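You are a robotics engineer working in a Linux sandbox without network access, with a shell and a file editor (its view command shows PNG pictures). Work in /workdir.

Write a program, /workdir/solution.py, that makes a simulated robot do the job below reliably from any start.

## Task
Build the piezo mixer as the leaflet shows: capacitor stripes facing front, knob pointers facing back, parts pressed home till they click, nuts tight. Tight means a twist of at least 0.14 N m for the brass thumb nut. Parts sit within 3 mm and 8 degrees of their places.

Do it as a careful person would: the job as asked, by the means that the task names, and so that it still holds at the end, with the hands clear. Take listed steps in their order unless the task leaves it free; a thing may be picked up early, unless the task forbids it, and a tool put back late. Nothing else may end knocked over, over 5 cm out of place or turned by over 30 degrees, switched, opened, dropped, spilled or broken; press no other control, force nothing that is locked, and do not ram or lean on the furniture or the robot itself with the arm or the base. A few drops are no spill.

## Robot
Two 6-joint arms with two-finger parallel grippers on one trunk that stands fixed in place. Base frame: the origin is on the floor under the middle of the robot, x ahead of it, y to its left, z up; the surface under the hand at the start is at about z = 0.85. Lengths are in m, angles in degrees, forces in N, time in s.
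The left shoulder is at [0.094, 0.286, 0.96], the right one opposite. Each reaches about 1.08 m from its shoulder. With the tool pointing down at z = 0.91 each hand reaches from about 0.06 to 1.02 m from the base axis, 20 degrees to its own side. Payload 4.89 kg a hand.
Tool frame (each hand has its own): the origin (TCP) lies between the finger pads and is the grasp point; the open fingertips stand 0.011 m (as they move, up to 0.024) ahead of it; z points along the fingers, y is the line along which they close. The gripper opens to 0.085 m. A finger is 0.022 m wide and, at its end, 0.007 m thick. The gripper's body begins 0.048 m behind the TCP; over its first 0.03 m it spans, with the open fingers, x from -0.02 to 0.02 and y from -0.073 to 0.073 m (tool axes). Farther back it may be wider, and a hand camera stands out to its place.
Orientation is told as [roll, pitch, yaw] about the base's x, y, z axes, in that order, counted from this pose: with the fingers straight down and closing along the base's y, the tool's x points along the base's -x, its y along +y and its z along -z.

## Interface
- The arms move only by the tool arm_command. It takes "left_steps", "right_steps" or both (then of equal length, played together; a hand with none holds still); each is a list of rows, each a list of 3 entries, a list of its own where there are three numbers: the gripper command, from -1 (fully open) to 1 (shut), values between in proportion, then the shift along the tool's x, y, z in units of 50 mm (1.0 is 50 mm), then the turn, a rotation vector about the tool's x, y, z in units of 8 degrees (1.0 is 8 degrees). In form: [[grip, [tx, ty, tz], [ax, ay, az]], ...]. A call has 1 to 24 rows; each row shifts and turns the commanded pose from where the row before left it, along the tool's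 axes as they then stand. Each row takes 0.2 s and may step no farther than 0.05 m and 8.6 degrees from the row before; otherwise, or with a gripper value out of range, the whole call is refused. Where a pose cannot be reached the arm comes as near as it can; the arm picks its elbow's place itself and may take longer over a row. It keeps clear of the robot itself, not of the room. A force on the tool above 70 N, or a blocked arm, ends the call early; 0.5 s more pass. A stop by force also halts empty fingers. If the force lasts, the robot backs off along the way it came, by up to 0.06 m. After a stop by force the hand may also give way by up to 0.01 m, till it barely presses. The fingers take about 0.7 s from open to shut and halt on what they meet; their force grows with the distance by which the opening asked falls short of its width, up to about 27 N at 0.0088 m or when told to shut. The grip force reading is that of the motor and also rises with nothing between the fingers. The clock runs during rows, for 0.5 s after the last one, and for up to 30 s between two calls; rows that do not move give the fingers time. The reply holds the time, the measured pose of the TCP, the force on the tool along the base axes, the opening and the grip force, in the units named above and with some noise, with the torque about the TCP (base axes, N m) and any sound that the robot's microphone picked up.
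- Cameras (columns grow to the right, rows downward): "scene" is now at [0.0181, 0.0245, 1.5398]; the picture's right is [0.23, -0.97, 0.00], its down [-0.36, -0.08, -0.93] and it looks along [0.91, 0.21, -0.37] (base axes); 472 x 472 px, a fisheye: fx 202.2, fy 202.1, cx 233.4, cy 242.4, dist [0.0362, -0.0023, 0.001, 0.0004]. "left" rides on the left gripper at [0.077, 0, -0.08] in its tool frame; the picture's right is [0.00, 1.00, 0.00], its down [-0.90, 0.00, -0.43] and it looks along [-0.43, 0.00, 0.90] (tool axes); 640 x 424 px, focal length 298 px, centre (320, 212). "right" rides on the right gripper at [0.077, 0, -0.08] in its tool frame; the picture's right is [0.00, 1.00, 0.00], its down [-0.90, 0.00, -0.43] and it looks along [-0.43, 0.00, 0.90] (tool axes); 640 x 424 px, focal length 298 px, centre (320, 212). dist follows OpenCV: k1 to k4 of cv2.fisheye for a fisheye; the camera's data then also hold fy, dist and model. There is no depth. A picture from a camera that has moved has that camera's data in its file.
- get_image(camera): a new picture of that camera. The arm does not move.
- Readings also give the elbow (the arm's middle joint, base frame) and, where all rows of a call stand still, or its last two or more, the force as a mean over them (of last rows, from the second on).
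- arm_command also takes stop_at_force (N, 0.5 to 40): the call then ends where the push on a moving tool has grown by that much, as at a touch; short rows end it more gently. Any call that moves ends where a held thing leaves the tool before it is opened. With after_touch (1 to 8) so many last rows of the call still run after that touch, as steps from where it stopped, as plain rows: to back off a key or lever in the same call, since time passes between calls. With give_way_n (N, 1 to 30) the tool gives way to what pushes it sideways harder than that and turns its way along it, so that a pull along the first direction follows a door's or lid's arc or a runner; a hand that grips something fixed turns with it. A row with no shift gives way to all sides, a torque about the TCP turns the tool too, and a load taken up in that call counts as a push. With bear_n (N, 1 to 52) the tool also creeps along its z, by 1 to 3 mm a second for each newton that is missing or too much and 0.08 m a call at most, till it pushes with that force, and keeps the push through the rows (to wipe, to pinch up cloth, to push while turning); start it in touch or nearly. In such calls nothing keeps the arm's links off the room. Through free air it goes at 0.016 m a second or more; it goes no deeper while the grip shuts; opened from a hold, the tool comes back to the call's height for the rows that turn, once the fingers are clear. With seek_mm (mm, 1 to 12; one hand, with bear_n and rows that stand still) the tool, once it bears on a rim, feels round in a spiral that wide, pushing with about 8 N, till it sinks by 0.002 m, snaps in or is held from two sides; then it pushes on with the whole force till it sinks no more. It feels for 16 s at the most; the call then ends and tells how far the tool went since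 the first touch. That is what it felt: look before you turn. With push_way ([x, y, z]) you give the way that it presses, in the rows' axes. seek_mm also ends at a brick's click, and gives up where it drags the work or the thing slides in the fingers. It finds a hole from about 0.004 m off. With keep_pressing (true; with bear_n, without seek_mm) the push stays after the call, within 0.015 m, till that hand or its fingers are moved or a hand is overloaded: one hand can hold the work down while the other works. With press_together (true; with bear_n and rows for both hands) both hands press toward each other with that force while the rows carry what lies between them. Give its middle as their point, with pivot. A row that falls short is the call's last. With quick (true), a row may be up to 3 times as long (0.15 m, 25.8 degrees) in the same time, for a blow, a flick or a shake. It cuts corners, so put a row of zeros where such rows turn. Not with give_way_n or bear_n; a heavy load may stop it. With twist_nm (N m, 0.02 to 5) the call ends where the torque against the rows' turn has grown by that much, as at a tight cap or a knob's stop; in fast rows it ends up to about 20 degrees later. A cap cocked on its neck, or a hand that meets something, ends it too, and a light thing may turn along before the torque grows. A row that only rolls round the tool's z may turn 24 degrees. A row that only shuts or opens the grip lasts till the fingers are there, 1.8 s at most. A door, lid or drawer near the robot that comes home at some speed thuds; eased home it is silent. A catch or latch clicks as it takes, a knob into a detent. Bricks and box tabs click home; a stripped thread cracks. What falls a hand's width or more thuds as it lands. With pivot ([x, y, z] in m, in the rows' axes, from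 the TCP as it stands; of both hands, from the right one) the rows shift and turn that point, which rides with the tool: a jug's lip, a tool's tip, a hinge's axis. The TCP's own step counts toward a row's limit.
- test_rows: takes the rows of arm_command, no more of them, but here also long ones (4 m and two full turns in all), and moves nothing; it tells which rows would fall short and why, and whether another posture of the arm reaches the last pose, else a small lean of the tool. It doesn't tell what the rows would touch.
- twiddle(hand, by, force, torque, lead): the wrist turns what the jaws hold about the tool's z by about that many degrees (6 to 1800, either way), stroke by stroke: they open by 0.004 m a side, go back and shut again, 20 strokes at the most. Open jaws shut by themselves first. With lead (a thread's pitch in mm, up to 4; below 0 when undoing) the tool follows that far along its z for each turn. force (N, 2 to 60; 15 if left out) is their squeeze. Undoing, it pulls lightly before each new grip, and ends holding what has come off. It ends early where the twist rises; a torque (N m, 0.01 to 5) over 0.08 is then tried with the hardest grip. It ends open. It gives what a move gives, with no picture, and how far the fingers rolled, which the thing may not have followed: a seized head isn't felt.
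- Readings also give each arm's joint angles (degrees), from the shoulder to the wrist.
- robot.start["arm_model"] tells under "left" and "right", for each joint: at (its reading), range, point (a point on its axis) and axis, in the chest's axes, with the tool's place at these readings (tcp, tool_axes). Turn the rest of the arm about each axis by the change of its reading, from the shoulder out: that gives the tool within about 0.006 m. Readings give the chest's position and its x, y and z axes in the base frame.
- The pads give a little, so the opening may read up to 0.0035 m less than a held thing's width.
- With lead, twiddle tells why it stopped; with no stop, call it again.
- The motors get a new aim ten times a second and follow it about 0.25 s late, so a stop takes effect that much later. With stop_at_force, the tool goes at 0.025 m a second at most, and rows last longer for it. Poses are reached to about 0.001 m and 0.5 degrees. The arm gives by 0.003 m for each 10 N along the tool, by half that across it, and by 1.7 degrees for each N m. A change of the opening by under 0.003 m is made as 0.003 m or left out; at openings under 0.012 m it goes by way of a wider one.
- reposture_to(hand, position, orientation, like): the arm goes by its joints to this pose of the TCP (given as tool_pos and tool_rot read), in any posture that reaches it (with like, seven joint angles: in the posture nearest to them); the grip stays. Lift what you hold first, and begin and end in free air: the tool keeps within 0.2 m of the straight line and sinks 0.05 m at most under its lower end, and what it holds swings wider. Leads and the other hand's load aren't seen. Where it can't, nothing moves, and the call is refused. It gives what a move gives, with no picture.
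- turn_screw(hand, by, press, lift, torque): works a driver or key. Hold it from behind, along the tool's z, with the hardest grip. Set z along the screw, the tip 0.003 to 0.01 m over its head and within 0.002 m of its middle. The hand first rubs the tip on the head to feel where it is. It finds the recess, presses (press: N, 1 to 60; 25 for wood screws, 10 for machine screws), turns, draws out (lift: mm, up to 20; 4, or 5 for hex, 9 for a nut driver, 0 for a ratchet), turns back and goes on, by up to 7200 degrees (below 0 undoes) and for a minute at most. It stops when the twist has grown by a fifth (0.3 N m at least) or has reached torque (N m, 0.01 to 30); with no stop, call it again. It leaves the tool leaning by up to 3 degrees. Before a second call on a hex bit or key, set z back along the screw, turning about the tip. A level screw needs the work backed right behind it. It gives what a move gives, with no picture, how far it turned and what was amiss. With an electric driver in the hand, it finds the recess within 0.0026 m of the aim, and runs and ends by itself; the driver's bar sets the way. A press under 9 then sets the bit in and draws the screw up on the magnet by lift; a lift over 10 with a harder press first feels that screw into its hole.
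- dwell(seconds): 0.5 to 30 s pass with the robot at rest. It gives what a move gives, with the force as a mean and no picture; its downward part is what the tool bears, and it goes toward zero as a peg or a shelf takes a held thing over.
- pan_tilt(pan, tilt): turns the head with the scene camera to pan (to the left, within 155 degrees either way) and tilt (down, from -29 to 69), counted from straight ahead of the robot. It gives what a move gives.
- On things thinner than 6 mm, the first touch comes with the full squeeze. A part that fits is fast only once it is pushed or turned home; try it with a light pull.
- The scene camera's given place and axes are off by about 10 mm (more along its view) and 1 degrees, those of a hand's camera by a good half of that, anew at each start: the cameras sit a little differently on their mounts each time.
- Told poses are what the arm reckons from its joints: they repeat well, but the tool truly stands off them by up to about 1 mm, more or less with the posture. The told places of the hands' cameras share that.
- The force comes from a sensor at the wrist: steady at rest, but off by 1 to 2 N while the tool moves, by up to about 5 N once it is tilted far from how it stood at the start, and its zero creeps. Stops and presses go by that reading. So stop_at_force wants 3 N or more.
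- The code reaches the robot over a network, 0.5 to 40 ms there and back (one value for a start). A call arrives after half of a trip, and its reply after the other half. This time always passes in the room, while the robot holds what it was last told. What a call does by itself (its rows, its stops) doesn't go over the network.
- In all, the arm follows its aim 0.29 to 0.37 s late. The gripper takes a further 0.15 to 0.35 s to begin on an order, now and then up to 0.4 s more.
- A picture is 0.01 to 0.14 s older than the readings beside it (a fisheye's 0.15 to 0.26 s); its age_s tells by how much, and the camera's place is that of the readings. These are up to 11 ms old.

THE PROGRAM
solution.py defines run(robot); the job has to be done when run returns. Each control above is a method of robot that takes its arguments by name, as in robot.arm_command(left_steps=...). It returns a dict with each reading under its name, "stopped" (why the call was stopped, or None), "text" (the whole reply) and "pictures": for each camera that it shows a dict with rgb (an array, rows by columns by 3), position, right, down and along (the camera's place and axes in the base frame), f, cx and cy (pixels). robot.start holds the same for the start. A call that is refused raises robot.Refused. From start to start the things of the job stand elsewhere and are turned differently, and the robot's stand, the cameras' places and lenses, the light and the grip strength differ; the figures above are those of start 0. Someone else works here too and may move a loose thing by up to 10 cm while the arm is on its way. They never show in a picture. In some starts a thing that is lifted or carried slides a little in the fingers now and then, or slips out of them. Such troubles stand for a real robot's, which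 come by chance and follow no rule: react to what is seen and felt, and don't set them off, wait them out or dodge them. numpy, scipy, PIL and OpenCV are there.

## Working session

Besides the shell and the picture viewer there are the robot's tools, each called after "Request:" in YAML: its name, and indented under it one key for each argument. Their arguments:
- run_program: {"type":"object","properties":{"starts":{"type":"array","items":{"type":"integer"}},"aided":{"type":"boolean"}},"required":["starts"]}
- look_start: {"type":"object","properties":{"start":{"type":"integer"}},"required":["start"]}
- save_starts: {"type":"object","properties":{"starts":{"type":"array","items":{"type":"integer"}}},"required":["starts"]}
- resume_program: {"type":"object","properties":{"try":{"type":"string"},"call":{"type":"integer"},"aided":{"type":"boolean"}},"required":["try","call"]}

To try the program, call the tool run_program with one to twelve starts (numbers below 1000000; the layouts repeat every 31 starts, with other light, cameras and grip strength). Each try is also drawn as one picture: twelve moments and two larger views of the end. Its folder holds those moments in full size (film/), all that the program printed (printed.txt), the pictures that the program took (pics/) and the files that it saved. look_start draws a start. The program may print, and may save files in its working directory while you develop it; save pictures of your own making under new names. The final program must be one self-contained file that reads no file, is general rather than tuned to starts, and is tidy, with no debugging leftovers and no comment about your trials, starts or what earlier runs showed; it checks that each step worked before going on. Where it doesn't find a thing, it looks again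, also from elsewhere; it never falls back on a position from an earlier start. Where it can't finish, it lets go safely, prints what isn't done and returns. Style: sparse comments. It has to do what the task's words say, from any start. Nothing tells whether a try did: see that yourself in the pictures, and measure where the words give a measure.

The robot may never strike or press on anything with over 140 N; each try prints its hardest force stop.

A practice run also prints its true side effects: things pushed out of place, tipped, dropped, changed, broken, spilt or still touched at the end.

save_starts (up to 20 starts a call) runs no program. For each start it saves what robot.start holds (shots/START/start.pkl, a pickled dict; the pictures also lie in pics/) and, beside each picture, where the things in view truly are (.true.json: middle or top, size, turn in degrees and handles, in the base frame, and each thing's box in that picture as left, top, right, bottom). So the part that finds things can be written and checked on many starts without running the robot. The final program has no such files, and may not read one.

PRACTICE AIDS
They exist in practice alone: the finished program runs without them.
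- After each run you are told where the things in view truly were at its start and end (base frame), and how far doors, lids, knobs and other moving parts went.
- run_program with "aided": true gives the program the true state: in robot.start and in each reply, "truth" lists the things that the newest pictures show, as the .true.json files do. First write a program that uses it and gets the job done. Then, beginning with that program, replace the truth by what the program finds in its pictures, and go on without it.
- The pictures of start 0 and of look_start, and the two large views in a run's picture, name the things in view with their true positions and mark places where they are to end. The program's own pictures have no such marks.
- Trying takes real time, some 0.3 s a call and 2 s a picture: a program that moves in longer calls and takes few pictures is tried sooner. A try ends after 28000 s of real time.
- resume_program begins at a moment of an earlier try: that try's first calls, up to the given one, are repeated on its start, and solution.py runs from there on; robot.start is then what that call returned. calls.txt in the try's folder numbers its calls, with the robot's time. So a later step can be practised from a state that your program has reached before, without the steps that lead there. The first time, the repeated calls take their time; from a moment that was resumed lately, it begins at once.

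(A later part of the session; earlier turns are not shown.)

```bash
cd /workdir && cat src/60_arm.py && cat src/80_job.py
```

```text
class Arm:
    def __init__(self, robot, side):
        self.robot, self.side = robot, side
        self.grip, self.mount, self.tint = -1.0, LENS, None
        self.load, self.held, self.width, self.clicked = None, np.eye(4), 0.0, False
        self.read(robot.start)

    def read(self, reply):
        side = self.side
        turn = Rotation.from_euler("xyz", reply[f"{side}_tool_rot"], degrees=True).as_matrix()
        self.tool = pose(reply[f"{side}_tool_pos"], turn @ DOWN)
        self.joints = np.array(reply[f"{side}_joint angles"])[[0, 1, 3, 4, 5, 6]]
        self.opening = float(np.clip(reply[f"{side}_gripper_width"], 0, 0.085))
        self.squeeze = reply[f"{side}_gripper_force"]
        self.stopped = reply["stopped"] or ""
        self.clicked |= any(sound in str(reply.get("heard")) for sound in ("snap", "click"))
        if self.load:
            self.load.pose = self.tool @ self.held

    def follow(self, tools, rest=0, **options):
        """Moves through tool poses, then stands still for so many rows; false if it was stopped."""
        steps = [inv(a) @ b for a, b in zip([self.tool, *tools], tools)] + [np.eye(4)] * rest
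        rows = [[self.grip, (s[:3, 3] / 0.05).tolist(), (rotvec(s[:3, :3]) / 8).tolist()] for s in steps]
        return self.send(rows, **options)

    def send(self, rows, **options):
        for first in range(0, len(rows), 24):
            self.read(self.robot.arm_command(**{f"{self.side}_steps": rows[first:first + 24]}, **options))
            if self.load and self.opening < self.width / 4:
                raise Trouble(f"the {self.load.name} slipped out of the fingers")
            if self.stopped:
                return False
        return True

    def roll(self, degrees, **options):
        count = math.ceil(abs(degrees) / 23.9)
        return self.send([[self.grip, [0, 0, 0], [0, 0, degrees / count / 8]]] * count, **options)

    def swivel(self, point, degrees, step, **options):
        """Turns the tool about the vertical through a point."""
        angles = np.linspace(0, degrees, math.ceil(abs(degrees) / step) + 1)[1:]
        return self.follow([pose(point, rot(EZ, angle)) @ pose(-point) @ self.tool for angle in angles], **options)

    def move(self, goal, step=0.03, rest=0, **options):
        return self.follow(line(self.tool, goal, step), rest, **options)

    def settle(self, goal):
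        for _ in range(2):
            if gap_between(self.tool, goal)[0] > 0.5 * MM:
                self.move(goal, stop_at_force=6)

    def set_opening(self, opening):
        self.grip = float(np.clip(1 - opening / 0.0425, -1, 1))

    def jaws(self, opening):
        self.set_opening(opening)
        self.follow([], rest=1)

    def grasp(self, thing, carry):
        """Shuts the jaws, which centre the thing and lay it flat between them."""
        self.jaws(0)
        if not (carry.width / 4 if carry.loose else carry.width - 4 * MM) < self.opening < carry.width + 4 * MM:
            raise Trouble(f"the fingers didn't close on the {thing.name} as expected")
        off = inv(self.tool) @ thing.pose @ carry.grasp
        self.held = pose(off[:3, 3] * (1, 0, 1), rot(EY, rotvec(off[:3, :3])[1])) @ inv(carry.grasp)
        self.load, self.width = thing, carry.width
        thing.pose = self.tool @ self.held

    def release(self, gap=RELEASE_GAP):
        self.load = None
        self.jaws(self.width + 2 * gap)

    def load_points(self):
        return apply(self.held, self.load.form.body) if self.load else None

    def press(self, force, rest=6, way=(), **options):
        """Pushes straight down."""
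        self.follow(list(way), rest, bear_n=force, push_way=(-self.tool[2, :3]).tolist(), **options)

    def seek(self, force, mm, undo_drift):
        """Feels for a hole and presses into it. Caught pins tip a part in the fingers; going back rights it."""
        start = self.tool
        self.press(force, seek_mm=mm)
        drift = (self.tool - start)[:3, 3] * (1, 1, 0)
        if undo_drift and not self.clicked and np.linalg.norm(drift) > 1.2 * MM:
            self.press(6, 2, line(self.tool, shifted(self.tool, 0.6 * MM * unit(drift) - drift), MM))

    def tug(self):
        """Pulls up lightly; true if the load is fast."""
        return not self.move(shifted(self.tool, 5 * MM * EZ), MM, stop_at_force=4)

    def look(self):
        return self.view(self.robot.get_image(camera=self.side)["pictures"][self.side])

    def view(self, picture):
        view = View(picture, self.tool, self.mount, self.tint)
        view.hands, self.tint = [(finger_shape(round(self.opening / MM)), self.tool)], view.tint
        return view

    def calibrate(self):
        """Finds how the camera sits on its mount from the open fingers in the first picture."""
        tips = Shape(fingertip_solids(self.opening), 1, 20)
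        view = View(self.robot.start["pictures"][self.side], self.tool, LENS, np.ones(3))
        view.mount = rough_mount(view, tips)
        seen, _ = fit_edges([view], tips, self.tool, spread(10, 0.7), (2, 1.2, 0.8))
        self.mount = inv(seen) @ view.camera


@functools.cache
def finger_shape(opening_mm):
    return Shape(finger_solids(opening_mm * MM), 50, 50)


CRUISE = TABLE + 0.095
WRIST_SWEEP = 166


class Job:
    def __init__(self, robot):
        self.robot, self.steps = robot, leaflet_steps()
        self.arms = self.left, self.right = Arm(robot, "left"), Arm(robot, "right")
        self.mixer = Thing("chassis", Form(chassis_solids(), "board", 9))
        parts = [Thing(kind.name, kind.form) for kind, _ in self.steps]
        self.bench = Bench([self.mixer, Thing("rack", Form(rack_solids(), "pink", 7)), *parts])
        self.kinds = {kind.form: kind for kind, _ in self.steps}
        self.target = self.entered = None

    def survey(self):
        for arm in self.arms:
            arm.calibrate()
        views = [self.left.view(self.robot.start["pictures"]["left"])]
        wall = mat_edges(views)[3]
        for arm, y in ((self.right, wall - 0.63), (self.left, wall - 0.27)):
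            for x, lean in ((0.36, 0), (0.72, 15), (0.58, 0)):
                arm.move(pose((x, y, TABLE + 0.28), rot(EY, -lean) @ DOWN), 0.045)
                views.append(arm.look())
            if arm is self.right:
                arm.move(self.parking(arm), 0.045)
        self.bench.measure(views)
        self.bench.find(views)

    def parking(self, arm):
        return pose((0.35, -0.38, TABLE + 0.23) if arm is self.right else (0.4, min(0.38, self.bench.wall - 0.22), TABLE + 0.5), DOWN)

    def use(self, arm):
        """Takes the other arm out of the way."""
        other = self.right if arm is self.left else self.left
        if gap_between(other.tool, self.parking(other))[0] > 0.02:
            self.travel(other, self.parking(other))

    def aloft(self, arm, tool):
        """The pose straight above a tool pose at which hand and load clear everything, as far as the arm reaches."""
        points = np.concatenate([*hand_points(20, 20), *([arm.load_points()] if arm.load else [])])
        lifts = np.linspace(0, max(0, CRUISE - apply(tool, points)[:, 2].min()), 12)
        tools = shifted(np.tile(tool, (12, 1, 1)), lifts[:, None] * EZ)
        return tools[max(1, np.cumprod(joints_for(arm.side, tools)[1]).sum()) - 1]

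    def rise(self, arm, **options):
        top = self.aloft(arm, arm.tool)
        if gap_between(top, arm.tool)[0] > 5 * MM and not arm.move(top, **options):
            raise Trouble("the hand was held back")

    def travel(self, arm, goal):
        self.rise(arm)
        relief = self.bench.relief(*(a.load for a in self.arms))
        way = relief.transit(arm.side, arm.joints, joints_for(arm.side, goal)[0][0], arm.opening, arm.load_points())
        if way is None and all(gap_between(end, self.parking(arm))[0] > 0.02 for end in (arm.tool, goal)):
            self.travel(arm, self.parking(arm))
            return self.travel(arm, goal)
        if way is None:
            raise Trouble("there is no free way for the arm")
        arrived = arm.follow(way)
        distance, angle = gap_between(arm.tool, goal)
        if not arrived or distance > 0.01 or angle > 3:
            raise Trouble("the arm didn't get to its goal")

    def view_of(self, point, distance, way=-EZ, unlike=None):
        """A picture of a point from about a distance, looking nearly along way, from another side than the view unlike."""
        turns = [rot(EZ, yaw) @ rot(EY, lean) @ DOWN for yaw in range(0, 360, 20) for lean in (35, 20, 5, -10, -25)]
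        aims = {(0, -0.2, 1): 0, (0, -0.3, 1.4): 3, (-0.45, -0.3, 1.1): 4, (0.45, -0.3, 1.1): 4}
        tools = np.array([pose(point - turn @ apply(LENS, distance * np.array(aim)), turn) for aim in aims for turn in turns])
        relief, sight = self.bench.relief(*(arm.load for arm in self.arms)), unit(point - (tools @ LENS)[:, :3, 3])
        new = sight @ unit(point - unlike.camera[:3, 3]) < 0.75 if unlike else True
        options = []
        for arm in self.arms:
            q, cost = posture(arm.side, tools, 0)
            cost += np.abs(q - arm.joints).max(1) / 60 + (arm is self.right) - 10 * sight @ way
            cost += np.repeat(list(aims.values()), len(turns))
            usable = new & relief.arm_clear(arm.side, q) & (relief.headroom(tools, 0.085, arm.load_points()) > 0.025)
            options += [(c, arm, tool) for c, tool in zip(np.where(usable, cost, np.inf), tools)]
        cost, arm, tool = min(options, key=lambda option: option[0])
        if not np.isfinite(cost):
            return None
        self.use(arm)
        self.rise(arm)
        if not arm.load:
            arm.set_opening(0.085)
        self.travel(arm, tool)
        return arm.look()

    def search(self, thing):
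        """Looks for a thing where it was last seen, then all over the mat."""
        bench = self.bench
        points = [] if thing.last_seen is None else [np.r_[thing.last_seen[:2, 3], TABLE]] * 2
        points += [np.array([x, y, TABLE]) for x in np.linspace(bench.front + 0.12, bench.foot - 0.08, 3)
                   for y in np.linspace(bench.wall - 0.13, bench.right + 0.13, 3)]
        view = None
        for point in points:
            if thing.pose is None and (view := self.view_of(point, 0.3, unlike=view) or self.view_of(point, 0.3)):
                bench.review(view)
                bench.find([view])
        if thing.pose is None:
            raise Trouble(f"the {thing.name} can't be found")

    def inspect(self, thing):
        """Looks closely at a thing and its neighbours from two sides, at the ends of one that lies."""
        point, views = thing.middle, []
        for end in (1, -1):
            way = unit(end * thing.pose[:3, 2] * (1, 1, 0) - EZ)
            views += filter(None, [self.view_of(point, 0.17, way, views[0] if views else None)])
        near = {t: t.pose for t in self.bench.things
                if t.pose is not None and not t.form.large and np.linalg.norm(t.middle - point) < 0.06}
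        if views:
            for other in near:
                other.lose()
            self.bench.find(views)
        for other, old in near.items():
            if other.pose is None and other is not thing:
                other.pose = old
            other.inspected = other.pose is not None

    def planner(self, thing, kind, seat):
        return Planner(self.arms, self.bench, kind, thing, [self.mixer.pose @ seat @ turn for turn in kind.turns])

    def plan(self, kind, seat):
        """A part of a kind, its next carries, and whether they end in the seat."""
        bench = self.bench
        things = [t for t in bench.things if t.form is kind.form and t.pose is not None]
        things = [t for t in things if self.mixer.form.shape.depth(apply(inv(self.mixer.pose), t.middle)) < 0.02] or things
        planners = {thing: self.planner(thing, kind, seat) for thing in things}
        thing, route = min(((t, planners[t].finish(t.pose)) for t in things), key=lambda option: price(option[1]))
        for limit in (3.5, price(route) - 1) if price(route) > 4.5 else ():
            for other in things:
                if carry := planners[other].stop_over(limit):
                    return other, [carry], False
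        if route:
            return thing, route, True
        neighbours = [t for t in bench.things if t.pose is not None and not t.form.large and t not in things
                      and any(np.linalg.norm(t.middle - thing.middle) < 0.06 for thing in things)]
        for other in things + neighbours:
            if carry := self.planner(other, self.kinds[other.form], seat).fetch():
                return other, [carry], False
        self.target = things[0] if things else None
        raise Trouble(f"there is no way to take the {kind.name}")

    def pick(self, thing, carry):
        """Takes a thing from the table; false if it doesn't lie as planned."""
        arm, planned, opening = carry.arm, thing.pose, carry.width + 2 * FINGER_GAP
        self.use(arm)
        self.rise(arm)
        arm.set_opening(opening)
        self.travel(arm, self.aloft(arm, planned @ carry.grasp))
        for back, mm, degrees in ((0.035, 3, 8), (0.01, 1.5, 3)):
            view = arm.look()
            self.bench.review(view, thing)
            if not self.bench.track(thing, [view], mm, degrees):
                self.bench.find([view])
                return False
            tool = thing.pose @ carry.grasp
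            distance, angle = gap_between(tool, planned @ carry.grasp)
            if distance > 0.01 or angle > 12 or not self.bench.relief(thing).room_for(tool[None], opening, carry.width, 1)[0]:
                return False
            way_in = unit(EZ - tool[2, 1] * tool[:3, 1])
            if not arm.move(shifted(tool, back * way_in), stop_at_force=8):
                raise Trouble("the hand met something on its way down")
        if not arm.move(tool, 3 * MM, stop_at_force=6) and gap_between(arm.tool, tool)[0] > 2.5 * MM:
            raise Trouble(f"the fingers didn't get round the {thing.name}")
        arm.grasp(thing, carry)
        thing.home = thing.pose
        if not carry.loose:
            self.track_load(arm)
        self.rise(arm)
        return True

    def track_load(self, arm):
        view = arm.look()
        if not self.bench.track_held(arm.load, view):
            raise Trouble(f"the {arm.load.name} sits askew in the fingers")
        arm.held = inv(arm.tool) @ arm.load.pose
        return view

    def put_down(self, arm, end, loose):
        """Lowers the load till it touches the table, lets go and sees how it lies."""
        thing = arm.load
        self.travel(arm, self.aloft(arm, end @ inv(arm.held)))
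        if not loose:
            self.track_load(arm)
        tool = end @ inv(arm.held)
        if arm.move(shifted(tool, 0.012 * EZ), stop_at_force=6):
            arm.move(shifted(tool, -0.012 * EZ), 2 * MM, stop_at_force=4)
        arm.release(FINGER_GAP)
        arm.follow([], rest=5)
        self.rise(arm)
< truncated lines 307-316 >
        self.travel(taker, thing.pose @ take.grasp @ pose(-0.06 * EZ))
        planner, views = self.planner(thing, kind, seat), []
        for back in (0.06, 0.025):
            views.append(taker.look())
            for view in views:
                view.hands[1:] = [(finger_shape(round(giver.opening / MM)), thing.pose @ inv(giver.held))]
            self.bench.show(views, thing)
            play = np.array([2.5, 2.5, 0.5, 0.5, 0.5, 0.5, 4 * thing.form.spin]) / len(views)
            T, found = refit(views, thing.form, thing.pose, play, views[-1].camera[:3, :3], any_spin=True)
            dbg("  offered", DIFF(thing.pose, T), f"f{found:.2f} l{likeness(views, thing.form, T)[0]:.2f}", ERR(thing, T))
            grasp = inv(T) @ shifted(giver.tool, T[:3, 3] - apply(giver.tool, giver.held[:3, 3]))
            take = planner.take_over(taker, T, grasp, give.width)
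            if not take or quality(views, thing.form, T, found) < 0.45:
                raise Trouble(f"the {thing.name} can't be taken over as it is held")
            thing.pose, giver.held = T, inv(grasp)
            for distance in (back, back - 0.025):
                if not taker.move(T @ take.grasp @ pose(-distance * EZ), stop_at_force=6):
                    raise Trouble(f"the second hand didn't get round the {thing.name}")
        taker.grasp(thing, take)
        giver.release(7 * MM)
        giver.move(giver.tool @ pose(-0.06 * EZ), stop_at_force=8)
        thing.pose = taker.tool @ taker.held
        self.track_load(taker)
        self.use(taker)
        return take

    def line_up(self, arm, kind, seat):
        """Brings the load to just above its seat, steering by the pictures; false if the mixer isn't there."""
        thing = arm.load
        aside = pose(-0.035 * EX * thing.form.large)
        self.travel(arm, self.aloft(arm, self.mixer.pose @ seat @ inv(arm.held) @ aside))
        for height, play in ((2 * MM, 3),) if thing.form.large else ((7 * MM, 3), (2 * MM, 1)):
            view = self.track_load(arm)
            if not self.bench.track(self.mixer, [view], play, play / 2):
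                self.bench.find([view])
                return False
            seen, _ = refit([view], self.mixer.form, self.mixer.pose, np.array([0.7, 0.7, 1, 0.3, 0.3, 0.3, 0]))
            tool = pose((seen @ seat)[:3, 3], (self.mixer.pose @ seat)[:3, :3]) @ inv(arm.held)
            above = shifted(tool, (kind.rim + height) * EZ)
            if not joints_for(arm.side, [tool, above])[1].all():
                raise Trouble(f"the seat of the {thing.name} is out of reach")
            if gap_between(above, shifted(arm.tool, (above[2, 3] - arm.tool[2, 3]) * EZ))[0] > 3 * MM:
                arm.move(shifted(above, (arm.tool[2, 3] - above[2, 3]) * EZ), stop_at_force=6)
            if not arm.move(above, stop_at_force=6) and arm.tool[2, 3] > above[2, 3] + 0.012:
                raise Trouble(f"the {thing.name} met something above its seat")
        if not arm.stopped:
            arm.settle(above)
        return True

    def offset(self, thing, seat):
        """How far a part is beside and above its seat, and by how many degrees it leans."""
        T = inv(self.mixer.pose @ seat) @ thing.pose
        return np.linalg.norm(T[:2, 3]), T[2, 3], math.degrees(math.acos(np.clip(T[2, 2], -1, 1)))

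    def insert(self, arm, kind, seat):
        for attempt, twist in enumerate((0, 0, 5, -5)):
            self.search(self.mixer)
            turned = seat @ pose(R=rot(EZ, twist * (kind.name == "capacitor")))
            if self.line_up(arm, kind, turned) and self.push(arm, kind, seat, attempt):
                return
        raise Trouble(f"the {kind.name} didn't find its seat")

    def push(self, arm, kind, seat, attempt):
        """Presses a lined-up part in, feeling for the hole if it stops on the rim; false if it didn't go in."""
        thing, arm.clicked = arm.load, False
        force = min(kind.force, (0.82 + 0.06 * attempt) * arm.squeeze)
        arm.move(shifted(arm.tool, -(kind.rim + 4 * MM) * EZ), 2 * MM, stop_at_force=5)
        dbg("  touched", DIFF(self.mixer.pose @ seat, thing.pose), ERR(thing))
        if kind.name == "panel":
            for _ in range(2):
                if self.offset(thing, seat)[1] > 2.5 * MM:
                    arm.press(force, seek_mm=3)
            return self.offset(thing, seat)[1] < 2.5 * MM
        if self.offset(thing, seat)[1] > kind.rim - 2 * MM or attempt:
            arm.seek(12 if kind.name == "capacitor" else force, 2 + attempt, undo_drift=kind.name != "nut")
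        if not arm.clicked:
            arm.press(force, rest=10)
        dbg("  pressed", arm.clicked, DIFF(self.mixer.pose @ seat, thing.pose), ERR(thing))
        if kind.name == "nut":
            return self.start_thread(arm, seat)
        if arm.clicked:
            return True
        seen = self.bench.track_held(thing, arm.look())
        beside, above, lean = self.offset(thing, seat)
        return seen and beside < 3 * MM and lean < 8 and above < kind.rim - 2.5 * MM or arm.tug()

    def start_thread(self, arm, seat):
        """Turns a nut onto its stud as far as the wrist goes; true if it has caught."""
        if self.offset(arm.load, seat)[1] < 2.8 * MM:
            arm.held = arm.held @ NUT_OVER
            raise Trouble("the nut slides over the thread, so it is upside down")
        arm.press(4, rest=2)
        arm.swivel(arm.load.pose[:3, 3], -WRIST_SWEEP - SIDE[arm.side] * arm.joints[5], 8, bear_n=4, twist_nm=0.1)
        return arm.tug()

    def tighten(self, arm, thing, seat):
        """Runs a nut down in long strokes, then twists it tight."""
        grip = np.r_[thing.pose[:2, 3], (self.mixer.pose @ seat)[2, 3] + 4.1 * MM + finger_reach(arm.width)]
        for _ in range(12):
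            if not arm.move(pose(grip, rot(EZ, rotvec(arm.tool[:3, :3] @ DOWN)[2]) @ DOWN), stop_at_force=12):
                raise Trouble("the fingers didn't get round the nut")
            arm.roll(-WRIST_SWEEP + SIDE[arm.side] * arm.joints[5])
            arm.jaws(0)
            if abs(arm.opening - arm.width) > 3 * MM:
                raise Trouble("the fingers didn't close on the nut as expected")
            free = arm.roll(2 * WRIST_SWEEP, twist_nm=0.1)
            dbg("  stroke", free, arm.joints[5], ERR(thing, self.mixer.pose @ seat))
            if not free:
                arm.read(self.robot.twiddle(hand=arm.side, by=90, torque=0.2))
                arm.set_opening(arm.opening)
                if "torque" in arm.stopped:
                    arm.clicked = True
                    return
            arm.release()
        raise Trouble("the nut didn't come tight")

    def tap(self, arm, thing, seat):
        """Pushes a part home with the shut fingertips."""
        turn, top = arm.tool[:3, :3], apply(self.mixer.pose @ seat, thing.form.shape.outer[:, 2].max() * EZ)
        corner = np.array([-6 * MM * np.clip(20 * turn[2, 0], -1, 1), 0, finger_reach(0) - 5 * MM])
        tool = pose(top + 5 * MM * EZ - turn @ corner, turn)
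        arm.jaws(0)
        arm.move(shifted(tool, 0.012 * EZ), stop_at_force=6)
        arm.move(shifted(tool, -0.012 * EZ), 1.5 * MM, stop_at_force=36)
        dbg("  tapped", arm.clicked, (arm.tool[2, 3] - tool[2, 3]) / MM)
        arm.clicked |= abs(arm.tool[2, 3] - tool[2, 3]) < 1.2 * MM
        if not arm.clicked:
            raise Trouble(f"the {thing.name} didn't click home")

    def aim(self, arm, thing, seat, tool):
        """Grips a seated knob again and turns its pointer to the back."""
        turn = rotvec((self.mixer.pose @ seat @ inv(thing.pose))[:3, :3])[2]
        arm.set_opening(arm.width + 2 * RELEASE_GAP)
        if arm.move(shifted(tool, 0.02 * EZ), stop_at_force=8) and arm.move(tool, 3 * MM, stop_at_force=6):
            arm.jaws(0)
            arm.swivel(thing.pose[:3, 3], turn, 2, twist_nm=0.25)
            arm.release()

    def sits(self, arm, thing, seat):
        """Lifts the hand off a part and sees how it sits in its seat; false if it isn't there."""
        form = thing.form
        if self.aloft(arm, arm.tool)[2, 3] > arm.tool[2, 3] + 0.02:
            arm.move(shifted(arm.tool, 0.025 * EZ), stop_at_force=8)
        arm.set_opening(0.085)
        self.rise(arm)
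        view = arm.look()
        thing.pose, thing.level = self.mixer.pose @ seat, True
        if not form.large and not self.bench.track(self.mixer, [view], 3, 1.5):
            self.search(self.mixer)
        self.bench.show([view], thing)
        play = np.array([1, 1, 2, 0, 0, 0.5 * form.yaw, 5 * form.spin])
        thing.pose, found = refit([view], form, self.mixer.pose @ seat, play, any_spin=True)
        dbg("  seated", thing.name, DIFF(self.mixer.pose @ seat, thing.pose), f"f{found:.2f} l{likeness([view], form, thing.pose)[0]:.2f}", ERR(thing))
        _, above, lean = self.offset(thing, seat)
        return quality([view], form, thing.pose, found) > 0.35 and above < self.kinds[form].rim - 1.5 * MM and lean < 20

    def secure(self, kind, again):
        """Drives home and checks the part that was let go in its seat, which from then on is part of the mixer."""
        arm, thing, seat, tool = self.entered
        if again:
            self.use(arm)
            self.travel(arm, self.aloft(arm, tool))
        there = not again and (arm.clicked or kind.name in ("nut", "panel")) or self.sits(arm, thing, seat)
        if there and kind.name == "nut":
            arm.set_opening(arm.width + 2 * RELEASE_GAP)
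            self.tighten(arm, thing, seat)
        elif there and kind.name != "panel" and (again or not arm.clicked):
            self.tap(arm, thing, seat)
        if not (there and self.sits(arm, thing, seat) or arm.clicked):
            self.entered = None
            thing.lose()
            raise Trouble(f"the {thing.name} isn't in its seat")
        if self.offset(thing, seat)[1] > 2.5 * MM and not again:
            raise Trouble(f"the {thing.name} stands too high")
        for _ in range(3 * kind.name.endswith("knob")):
            if gap_between(self.mixer.pose @ seat, thing.pose)[1] > 3.5:
                self.aim(arm, thing, seat, tool)
                self.sits(arm, thing, seat)
        self.entered = None
        self.bench.things.remove(thing)
        solids = self.mixer.form.shape.solids + [solid.moved(seat) for solid in thing.form.shape.solids]
        self.mixer.form = Form(solids, "grey" if any(s.paint == "grey" for s in solids) else "board", 9)

    def advance(self, kind, seat):
        """Takes a part one leg of its way; true once it has been let go in its seat."""
        bench, parts = self.bench, [t for t in self.bench.things if t.form is kind.form]
        self.search(self.mixer)
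        for thing in parts:
            if thing.last_seen is not None or all(t.pose is None for t in parts):
                self.search(thing)
        for thing in parts:
            if thing.pose is not None and not thing.form.large and not thing.inspected and any(
                    t.pose is not None and t.askew and np.linalg.norm(t.middle - thing.middle) < 0.05 for t in bench.things):
                self.inspect(thing)
        if all(t.pose is None for t in parts):
            return False
        thing, route, final = self.plan(kind, seat)
        self.target, arm = thing, route[-1].arm
        dbg("plan", thing.name, final, [(c.arm.side, round(c.cost, 1), np.r_[c.grasp[:3, 3] / MM, c.grasp[:3, 2] * 10]) for c in route])
        if not self.pick(thing, route[0]):
            return False
        if not final:
            self.put_down(arm, route[0].end, route[0].loose)
            return False
        carry = self.hand_over(kind, seat, *route) if len(route) == 2 else route[0]
        seat = min((seat @ turn for turn in kind.turns), key=lambda s: self.seat_cost(arm, kind, s, carry.end))
        self.insert(arm, kind, seat)
        arm.release()
        self.entered = arm, thing, seat, arm.tool
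        return True

    def seat_cost(self, arm, kind, seat, planned):
        if kind.name != "nut":
            return gap_between(self.mixer.pose @ seat, planned)[1]
        q, fine = joints_for(arm.side, self.mixer.pose @ seat @ inv(arm.held))
        return -SIDE[arm.side] * q[0, 5] if fine[0] and abs(q[0, 5]) < WRIST_SWEEP else np.inf

    def recover(self):
        """Lets go safely of whatever a hand holds, and takes both hands up."""
        for arm in self.arms:
            if arm.load and arm.opening < arm.width / 4:
                arm.load.lose()
                arm.load = None
        for arm in sorted(self.arms, key=lambda arm: arm.load is not None):
            thing = arm.load
            if not thing:
                if arm.grip > 0.99 and arm.opening > 5 * MM:
                    arm.jaws(arm.opening + 2 * RELEASE_GAP)
                arm.move(arm.tool @ pose(-0.02 * EZ), stop_at_force=10)
                self.rise(arm, stop_at_force=15)
                continue
            self.use(arm)
            self.rise(arm, stop_at_force=12)
            spot = self.bench.free_spots(self.bench.relief(thing))[0]
            end = thing.form.rested(shifted(thing.pose, spot - thing.middle)[None])[0]
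            self.put_down(arm, thing.home if thing.form.large else end, True)
        thing = self.target
        if not self.entered and thing in self.bench.things and thing.pose is not None and not thing.form.large:
            self.inspect(thing)

    def let_go(self):
        """Sets down whatever a hand still holds, right where it is, and lifts both hands clear."""
        for arm in self.arms:
            if arm.load:
                arm.load = None
                arm.move(shifted(arm.tool, (TABLE - arm.tool[2, 3]) * EZ), 5 * MM, stop_at_force=4)
            if arm.grip > 0.99:
                arm.jaws(arm.opening + 2 * FINGER_GAP)
            arm.move(self.aloft(arm, arm.tool), stop_at_force=15)

    def fit(self, kind, seat):
        troubles = []
        for _ in range(20):
            try:
                if troubles and troubles[-1]:
                    self.recover()
                again = bool(self.entered)
                if again or self.advance(kind, seat):
                    return self.secure(kind, again)
                troubles.append(None)
            except (Trouble, self.robot.Refused) as trouble:
                dbg("TROUBLE", trouble)
                troubles.append(trouble)
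                if sum(map(bool, troubles)) > 6:
                    raise Trouble(trouble) from trouble
        raise Trouble(f"the {kind.name} didn't get into its seat")


def run(robot):
    job, done = Job(robot), 0
    try:
        job.survey()
        for kind, seat in job.steps:
            dbg("=====", kind.name, CHECKPOINT(job, done))
            job.fit(kind, seat)
            done += 1
        for arm in job.arms:
            job.use(arm)
    except (Trouble, robot.Refused) as trouble:
        print(f"Stopped: {trouble}. Not done:", ", ".join(kind.name for kind, _ in job.steps[done:]))
        job.let_go()
```

```bash
cd /workdir && grep -n "def put_down" -A32 src/80_job.py | tail -22; cat src/65_kinds.py; grep -n "def track_held" -A32 src/45_bench.py; ls; nproc
```

```text
192-        self.rise(arm)
193-        thing.lose()
194-        self.bench.find([arm.look()])
195-        self.search(thing)
196-
197-    def hand_over(self, kind, seat, give, take):
198-        """Passes the load to the other hand; gives that hand's carry."""
199-        giver, taker, thing = give.arm, take.arm, give.arm.load
200-        self.travel(giver, give.end @ inv(giver.held))
201-        self.track_load(giver)
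202-        taker.set_opening(take.width + 0.014)
203-        self.travel(taker, thing.pose @ take.grasp @ pose(-0.06 * EZ))
204-        planner, views = self.planner(thing, kind, seat), []
205-        for back in (0.06, 0.025):
206-            views.append(taker.look())
207-            for view in views:
208-                view.hands[1:] = [(finger_shape(round(giver.opening / MM)), thing.pose @ inv(giver.held))]
209-            self.bench.show(views, thing)
210-            play = np.array([2.5, 2.5, 0.5, 0.5, 0.5, 0.5, 4 * thing.form.spin]) / len(views)
211-            T, found = refit(views, thing.form, thing.pose, play, views[-1].camera[:3, :3], any_spin=True)
212-            dbg("  offered", DIFF(thing.pose, T), f"f{found:.2f} l{likeness(views, thing.form, T)[0]:.2f}", ERR(thing, T))
213-            grasp = inv(T) @ shifted(giver.tool, T[:3, 3] - apply(giver.tool, giver.held[:3, 3]))


def on_chassis(place, height, yaw=0):
    return pose(np.r_[place, height] * MM, rot(EZ, yaw))


class Kind:
    """A kind of part: how it is held, how its seat takes it and which turns of it are alike.

    Above its seat it first touches at the height rim; the fingertips stay above floor in its own frame (mm).
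    Parts that never lie upright have grasps to give them to the other hand with.
    """

    def __init__(self, name, form, pinches, floor, rim, turns=(0,), lean=25, force=27, give=None):
        self.name, self.form, self.grasps, self.give = name, form, Grasps(pinches), give
        self.floor, self.rim, self.lean, self.force = (EZ, floor * MM), rim * MM, lean, force
        self.turns = [pose(R=rot(EZ, turn)) for turn in turns]

    def steep(self, grasps):
        """Costs of grasps for putting the part in."""
        lean = np.degrees(np.arccos(np.clip(-grasps[:, 2, 2], -1, 1)))
        return np.where(lean < self.lean + 1, lean / 25, np.inf)


def leaflet_steps():
    """The parts and their seats on the chassis, in the leaflet's order."""
    upright, on_side, on_head = np.eye(3), rot(EX, 90), rot(EX, 180)
    rolled = [upright, *(on_side @ rot(EZ, angle) for angle in range(0, 360, 60)), on_head]
    battery = Kind("battery", Form(battery_solids(), "teal", 4.5, [upright, on_side, rot(EY, -90)], by_marks=print_up),
                   flat_pinches(EY, 26, 10, 8), 7, 6)
    beside_stripe = ((range(70, 111, 10), 0), ((0, 180), 1), (range(250, 291, 10), 2))
    capacitor = Kind("capacitor", Form(capacitor_solids(), "purple", 3.5, rolled, spin=1, by_marks=lid_up),
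                     [p for angles, cost in beside_stripe for height, deep, more in ((13, 10, 0), (16, 6, 1), (19, 5, 2.5))
                      for p in round_pinches(21.3, height, deep, cost + more, angles)], 3, 7,
                     give=Grasps(round_pinches(21.3, -4, 8, angles=range(0, 360, 5)), [0]))
    module = Kind("module", Form(module_solids(), "orange", 4.5, [upright, on_side, on_head]),
                  [p for axis in (EX, EY) for p in flat_pinches(axis, 27.8, 8, 8) + flat_pinches(axis, 27.8, 11, 3, 1)],
                  2.5, 6.6, range(0, 360, 90))
    panel = Kind("panel", Form(panel_solids(), "grey", 8, stand=12), flat_pinches(EX, 53, 12, 8, y=6), 5, 13.7, lean=35, force=8)
    nut = Kind("nut", Form(nut_solids(), "brass", 3, [upright, on_side], yaw=0), round_pinches(20, 5, 3), 2, 9.8,
               range(0, 360, 30), lean=0, force=8)
    steps = [(battery, on_chassis(BATTERY_BAY, BOARD + 0.7))]
    steps += [(capacitor, on_chassis(place, SOCKET_TOP + 0.4)) for place in CAP_SOCKETS]
    steps += [(module, on_chassis(MODULE_SOCKET, SOCKET_TOP + 0.4))]
    for colour, x in CHANNEL_X.items():
        sides = flat_pinches(EY, 39, 15.7, 8) + flat_pinches(EY, 39, 15.7, 2.5, 1)
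        card = Kind(f"{colour} card", Form(card_solids(colour), colour, 4, [rot(EY, 90), on_head]),
                    flat_pinches(EX, 11.6, 19.7, 7) + sides, 4.7, 6.5, (0, 180), give=Grasps(sides, range(-15, 16, 5)))
        steps += [(card, on_chassis((x, 0), SLOT_TOP + 0.7))]
    steps += [(panel, on_chassis((0, 0), POST_TOP - 0.4))] + [(nut, on_chassis(place, POST_TOP + 1.7)) for place in POSTS]
    for colour, place in SHAFTS.items():
        across = 27.4 if colour == "black" else 19.4
        form = Form(knob_solids(colour, across), colour, 3, rolled, spin=1, by_marks=functools.partial(pointed, across / 2))
        knob = Kind(f"{colour} knob", form, round_pinches(across, 8, 5), 3, 10.2, force=19)
        steps += [(knob, on_chassis(place, POST_TOP + 3.5))]
    return steps
174:    def track_held(self, thing, view):
175-        """Refines the pose of a thing in the fingers, allowing for a slide where the view shows one; false if none fits."""
176-        form, axes = thing.form, view.tool[:3, :3]
177-        self.show([view], thing)
178-        standing = abs(thing.pose[:3, 2] @ axes[:, 2]) > 0.7
179-        play = np.array([0.5, 0.3, 0.2, 0, 0.2, 0.3 * form.yaw, 2.5 * form.spin * standing])
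180-        T, found = refit([view], form, thing.pose, play, axes)
181-        play = np.array([1.5, 0.3, 3, 0, min(7, 0.13 / form.radius), 0.3 * form.yaw, 5 * form.spin * standing])
182-        slid, found_slid = refit([view], form, thing.pose, play, axes)
183-        dbg("  held", thing.name, DIFF(thing.pose, T, axes), f"f{found:.2f} l{likeness([view], form, T)[0]:.2f}", ERR(thing, T))
184-        distance, angle = gap_between(T, slid)
185-        dbg("    alt", DIFF(thing.pose, slid, axes), f"{found_slid - found:.2f}")
186-        if found_slid > found + 0.14 and (distance > 1.2 * MM or angle > 4):
187-            T, found = slid, found_slid
188-            dbg("  SLID", thing.name, DIFF(thing.pose, T, axes), f"f{found:.2f} l{likeness([view], form, T)[0]:.2f}", ERR(thing, T))
189-        if likeness([view], form, T)[1] > 300 and quality([view], form, T, found) < 0.3:
190-            return False
191-        thing.pose = T
192-        return True
193-
194-    def relief(self, *without):
195-        return Relief(self.placed(*without), self.wall)
196-
197-    def free_spots(self, relief):
198-        """Bare places on the mat, those that both hands reach best coming first."""
199-        points = GRID[::2, ::2].reshape(-1, 3)
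200-        x, y = points[:, 0], points[:, 1]
201-        points = points[(x > self.front + 0.07) & (x < self.foot - 0.1) & (y > self.right + 0.06) & (y < self.wall - 0.2)]
202-        points, spots = points[relief.under(points, 56) <= TABLE + MM], []
203-        for point in points[np.argsort(np.hypot(points[:, 0] - 0.42, points[:, 1] - 0.03))]:
204-            if len(spots) < 4 and all(np.linalg.norm(point - spot) > 0.07 for spot in spots):
205-                spots.append(point)
206-        return spots
ba.py
build.py
dev.py
ed.py
ev.py
evall.sh
exp
fake.py
fitcol.py
fitpar.py
ins.py
ld.py
mkb.py
mont.py
mv.py
pics
pt.py
pv.py
rec.py
runs
sh.sh
shots
show.sh
sm.py
sm2.py
solution.py
src
start0
tmp
tr.py
truth.py
2
```

```bash
cd /workdir && cat src/45_bench.py; cat ed.py; cat sh.sh
```

```text
GRID = np.stack(np.meshgrid(np.arange(0.1, 1.35, 0.005), np.arange(-0.5, 1, 0.005), [TABLE], indexing="ij"), -1)[:, :, 0]


class Thing:
    def __init__(self, name, form):
        self.name, self.form = name, form
        self.pose, self.level, self.last_seen, self.inspected, self.home = None, True, None, False, None

    @property
    def middle(self):
        return apply(self.pose, self.form.middle)

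    @property
    def askew(self):
        """Whether a small thing lies otherwise than is usual for it."""
        usual = self.level and abs(self.pose[2, :3] @ self.form.rests[0][2]) > 0.9 and self.pose[2, 2] > -0.9
        return not self.form.large and not usual

    def lose(self):
        if self.pose is not None:
            self.pose, self.last_seen, self.inspected = None, self.pose, False


def table_map(views, paint):
    """The cells of the table's plane that show a paint in some view."""
    cells = np.zeros(GRID.shape[:2], np.uint8)
    for view in views:
        mask = np.uint8((LIKELIHOOD[PAINT[paint]] > LIKELIHOOD.min(0) + 1.5).take(view.code))
        cells |= cv2.remap(mask, np.float32(view.project(GRID)), None, cv2.INTER_NEAREST)
    return cv2.morphologyEx(cells, cv2.MORPH_OPEN, disc(2))


def mat_edges(views):
    """The x of the mat's front and back and the y of its right and left, as far as the views show it."""
    count, label, stats, _ = cv2.connectedComponentsWithStats(table_map(views, "mat"))
    if count < 2:
        raise Trouble("the mat isn't in sight")
    mat = label == 1 + stats[1:, 4].argmax()
    return (*GRID[mat.sum(1) > 10, 0, 0][[0, -1]], *GRID[0, mat.sum(0) > 10, 1][[0, -1]])


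class Bench:
    """What is known of the table and the things on it."""

    def __init__(self, things):
        self.things, self.furniture, self.backdrop = things, [], []

    def measure(self, views):
        """Finds the mat, the walls at its left and back, the leaflet on it and the clutter to its right."""
        self.front, back, self.right, self.wall = mat_edges(views)
        x, y = GRID[..., 0], GRID[..., 1]
        paper = table_map(views, "paper") > table_map(views, "mat")
        paper &= (x > self.front + 0.2) & (y > self.right) & (y < self.wall)
        paper = cv2.morphologyEx(np.uint8(paper), cv2.MORPH_OPEN, np.ones((1, 69), np.uint8)) > 0
        rows = np.flatnonzero(paper.any(1))
        foot, left = (x[rows[0], 0] - 0.005, y[0, paper[rows[0]]].max()) if len(rows) else (back - 0.2, self.wall)
        self.foot = foot
        foot, left, back, right, front = np.array([foot, left, back, self.right, self.front]) / MM
        solids = [box(foot + 100 + 5 * i, left - 210, 200 - 10 * i, 440, 17 * i, 17 * i + 17, "paper") for i in range(16)]
        solids += [box(back + 200, 0, 400, 2000, 0, 1000, "paper"), box(foot + 180, right - 300, 400, 600, 0, 320, "paper"),
                   box(front + 500, right - 335, 1000, 600, 0, 45, "paper")]
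        self.furniture = [(Shape(solids, 2000, 2000), pose(TABLE * EZ))]
        self.backdrop = [(Shape([box(700, 204, 1400, 400, 0, 600, "white")], 2000, 2000), pose((0, self.wall, TABLE)))]

    def placed(self, *without):
        return self.furniture + [(t.form.shape, t.pose) for t in self.things if t.pose is not None and t not in without]

    def on_mat(self, point):
        return self.front < point[0] < self.foot + 0.15 and self.right < point[1] < self.wall

    def ground_at(self, point, form):
        """The relief of the large things if a part at a point may rest on one of them."""
        large = [(t.form.shape, t.pose) for t in self.things if t.form.large and t.pose is not None]
        near = [(shape, T) for shape, T in large if shape.depth(apply(inv(T), point)) < form.radius]
        return Relief(near, self.wall) if near and (form.stand or not form.large) else None

    def show(self, views, *without):
        for view in views:
            view.expect(self.backdrop + self.placed(*without))

    def find(self, views):
        """Looks for all things whose place isn't known, the large ones first."""
        lost = [t for t in self.things if t.pose is None]
        for group in [[t] for t in lost if t.form.large] + [[t for t in lost if not t.form.large]]:
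            if not group:
                continue
            self.show(views)
            sites = self.sites(views, dict.fromkeys(t.form for t in group))
            worth = [[site[t.form][0] if t.form in site else 0 for site in sites] for t in group]
            for row, column in zip(*linear_sum_assignment(worth, maximize=True)):
                if worth[row][column] > 0.3:
                    self.place(group[row], views, *sites[column][group[row].form][1:])
                    dbg("found", group[row].name, group[row].middle / MM, group[row].pose[2, :3] * 10, group[row].level, round(worth[row][column], 2), ERR(group[row]))

    def place(self, thing, views, T, level):
        """Settles the pose of a thing that was found; a nut looks alike from both sides, so it keeps its last sense."""
        form, play = thing.form, thing.form.play(2, 3, level)
        turns = (0, 180) if thing.name in ("rack", "panel") else (0,)
        fits = [refit(views, form, T @ pose(R=rot(EZ, turn)), play, any_spin=True) for turn in turns]
        T = max(fits, key=lambda fit: quality(views, form, *fit))[0]
        if form.spin and abs(T[2, 2]) < 0.9:
            T = right_way_round(views, form, T, play)
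        if thing.name == "nut" and T[:3, 2] @ (EZ if thing.last_seen is None else thing.last_seen[:3, 2]) < 0:
            T = T @ NUT_OVER
        thing.pose, thing.level = T, level

    def sites(self, views, forms):
        """For each place where one of some forms may lie: how well each of them fits there, and how it would lie."""
        candidates = []
        for form in forms:
            for point in [p for p in sightings(views, form) if self.on_mat(p)][:2 if form.large else 8]:
                showing = [v for v in views if v.inside(v.project(point), -20 - 800 * form.radius)]
                T, level = pose_near(showing, form, point, self.ground_at(point, form))
                like, area = likeness(showing, form, T)
                free = not any(overlap(form, T, t.form, t.pose) for t in self.things if t.pose is not None)
                for twin in (t.middle for t in self.things if t.form is form and t.pose is not None):
                    free &= not any(form.shape.hides(apply(inv(T), [twin]), apply(inv(T), v.camera[:3, 3]))[0] for v in showing)
                if like > 0.3 and area > 120 and free and self.on_mat(apply(T, form.middle)):
                    candidates.append((like * area, like, form, T, level))
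        leaders, sites = [], []
        for odds, like, form, T, level in sorted(candidates, key=lambda c: -c[0]):
            same = [i for i, (_, other, at) in enumerate(leaders) if overlap(form, T, other, at) or overlap(other, at, form, T)]
            if not same:
                same = [len(sites)]
                leaders.append((odds, form, T))
                sites.append({})
            sites[same[0]].setdefault(form, (like * odds / leaders[same[0]][0], T, level))
        return sites

    def review(self, view, *without):
        """Looks anew for things that a view should show and doesn't, and for those that are missing."""
        for thing in [t for t in self.things if t.pose is not None and t not in without]:
            distance = np.linalg.norm(thing.middle - view.camera[:3, 3])
            if distance < 0.4 and view.inside(view.project(thing.middle), 20):
                self.show([view], thing)
                like, area = likeness([view], thing.form, thing.pose)
                if like < -0.2 and area > 0.5 * thing.form.area * (view.f / distance) ** 2:
                    dbg("DOUBT", thing.name, round(like, 2), int(area), ERR(thing))
                    self.track(thing, [view], 3, 8)
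        self.find([view])

    def track(self, thing, views, mm, degrees):
        """Refines the pose of a thing on the table from close views; false if they show that it isn't there."""
        form, upright = thing.form, abs(thing.pose[2, 2]) > 0.7
        self.show(views, thing)
        play = form.play(mm, degrees, thing.level) * (1, 1, 1, 1, 1, 1, upright)
        T, found = refit(views, form, thing.pose, play, any_spin=upright)
        if form.by_marks and not upright:
            T = form.by_marks(views, T)
        like, area = likeness(views, form, T)
        dbg("  track", thing.name, DIFF(thing.pose, T), f"f{found:.2f} l{like:.2f}", int(area), ERR(thing, T))
        if area < (6000 if form.large else 300):
            return True
        if found < 0.3 or found + 0.2 * like < 0.5:
            thing.lose()
            return False
        thing.pose = T
        if found + 0.2 * like < 0.75 and thing.name not in ("chassis", "rack"):
            self.second_guess(thing, views, found + 0.2 * like)
        return True

    def second_guess(self, thing, views, fit):
        """Takes a wholly new pose for a thing if there is one that fits much better."""
        form, other = thing.form, copy.copy(thing)
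        other.lose()
        self.place(other, views, *pose_near(views, form, thing.middle, self.ground_at(thing.middle, form)))
        T, found = refit(views, form, other.pose, form.play(1, 2, other.level))
        dbg("  guess", thing.name, DIFF(thing.pose, T), f"{fit:.2f} {quality(views, form, T, found):.2f}", ERR(thing, T))
        if quality(views, form, T, found) > fit + 0.15:
            thing.pose, thing.level = T, other.level

    def track_held(self, thing, view):
        """Refines the pose of a thing in the fingers, allowing for a slide where the view shows one; false if none fits."""
        form, axes = thing.form, view.tool[:3, :3]
        self.show([view], thing)
        standing = abs(thing.pose[:3, 2] @ axes[:, 2]) > 0.7
        play = np.array([0.5, 0.3, 0.2, 0, 0.2, 0.3 * form.yaw, 2.5 * form.spin * standing])
        T, found = refit([view], form, thing.pose, play, axes)
        play = np.array([1.5, 0.3, 3, 0, min(7, 0.13 / form.radius), 0.3 * form.yaw, 5 * form.spin * standing])
        slid, found_slid = refit([view], form, thing.pose, play, axes)
        dbg("  held", thing.name, DIFF(thing.pose, T, axes), f"f{found:.2f} l{likeness([view], form, T)[0]:.2f}", ERR(thing, T))
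        distance, angle = gap_between(T, slid)
        dbg("    alt", DIFF(thing.pose, slid, axes), f"{found_slid - found:.2f}")
        if found_slid > found + 0.14 and (distance > 1.2 * MM or angle > 4):
            T, found = slid, found_slid
            dbg("  SLID", thing.name, DIFF(thing.pose, T, axes), f"f{found:.2f} l{likeness([view], form, T)[0]:.2f}", ERR(thing, T))
        if likeness([view], form, T)[1] > 300 and quality([view], form, T, found) < 0.3:
            return False
        thing.pose = T
        return True

    def relief(self, *without):
        return Relief(self.placed(*without), self.wall)

    def free_spots(self, relief):
        """Bare places on the mat, those that both hands reach best coming first."""
        points = GRID[::2, ::2].reshape(-1, 3)
        x, y = points[:, 0], points[:, 1]
        points = points[(x > self.front + 0.07) & (x < self.foot - 0.1) & (y > self.right + 0.06) & (y < self.wall - 0.2)]
        points, spots = points[relief.under(points, 56) <= TABLE + MM], []
        for point in points[np.argsort(np.hypot(points[:, 0] - 0.42, points[:, 1] - 0.03))]:
            if len(spots) < 4 and all(np.linalg.norm(point - spot) > 0.07 for spot in spots):
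                spots.append(point)
        return spots


def overlap(form, T, other, at):
    """Whether a good part of a thing would lie inside another."""
    core = 0.7 * form.body + 0.3 * form.middle
    return np.mean(other.shape.depth(apply(inv(at) @ T, core)) < -0.5 * MM) > 0.2
def sub(f,a,b):
    import glob
    f=glob.glob(f'/workdir/src/{f}*')[0] if f.isdigit() else f
    s=open(f).read();assert s.count(a)==1,(f,s.count(a),a);open(f,'w').write(s.replace(a,b))
def between(f,a,b,new):
    "replaces from the start of a up to (not including) b"
    import glob
    f=glob.glob(f'/workdir/src/{f}*')[0] if f.isdigit() else f
    s=open(f).read();assert s.count(a)==1,(f,s.count(a),a);i=s.index(a);j=s.index(b,i+1) if b else len(s);open(f,'w').write(s[:i]+new+s[j:])
#!/bin/bash
# sh.sh run [from-regex] [lines] : compact log, without plain moves and pictures
f=$(ls -d runs/$1*|head -1)/out.txt
sed -n "/${2:-=====}/,\$p" $f | grep -vE "^#[0-9]+ pic" | grep -E "^[^#]|stopped|heard|went|twiddle${ALL:+|.}" | sed -E "s/'left_steps'/L/; s/'right_steps'/R/; s/'stop_at_force'/sf/; s/stopped in row ([0-9]+) \((left|right) hand\): the force on the tool changed by as much as was asked/STOP@\1/; s/; the commanded pose.*//; s/np.float64//g; s/the (left|right) tool went since the first touch/went/; s/stopped in row [0-9]+ \([a-z]+ hand\)://; s/it sank and bears again, or is held from two sides/SANK/; s/ r[0-9.]+ //; s/array//g; s/-0\. /0 /g; s/\. / /g; s/\.\]/]/g; s/ +/ /g; s/\[ /[/g; s/capacitor/cap/" | cut -c1-${W:-200} | head -${3:-60}
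```

```bash
cd /workdir && ls runs | tail -14; W=190 bash sh.sh 020_23 "===== capacitor" 62
```

```text
019_start5
020_start17
020_start23
020_start24
020_start25
020_start26
020_start27
020_start28
020_start29
020_start30
020_start45
020_start50
020_start52
zzls: cannot access 'runs/020_23*': No such file or directory
sed: can't read /out.txt: No such file or directory
```

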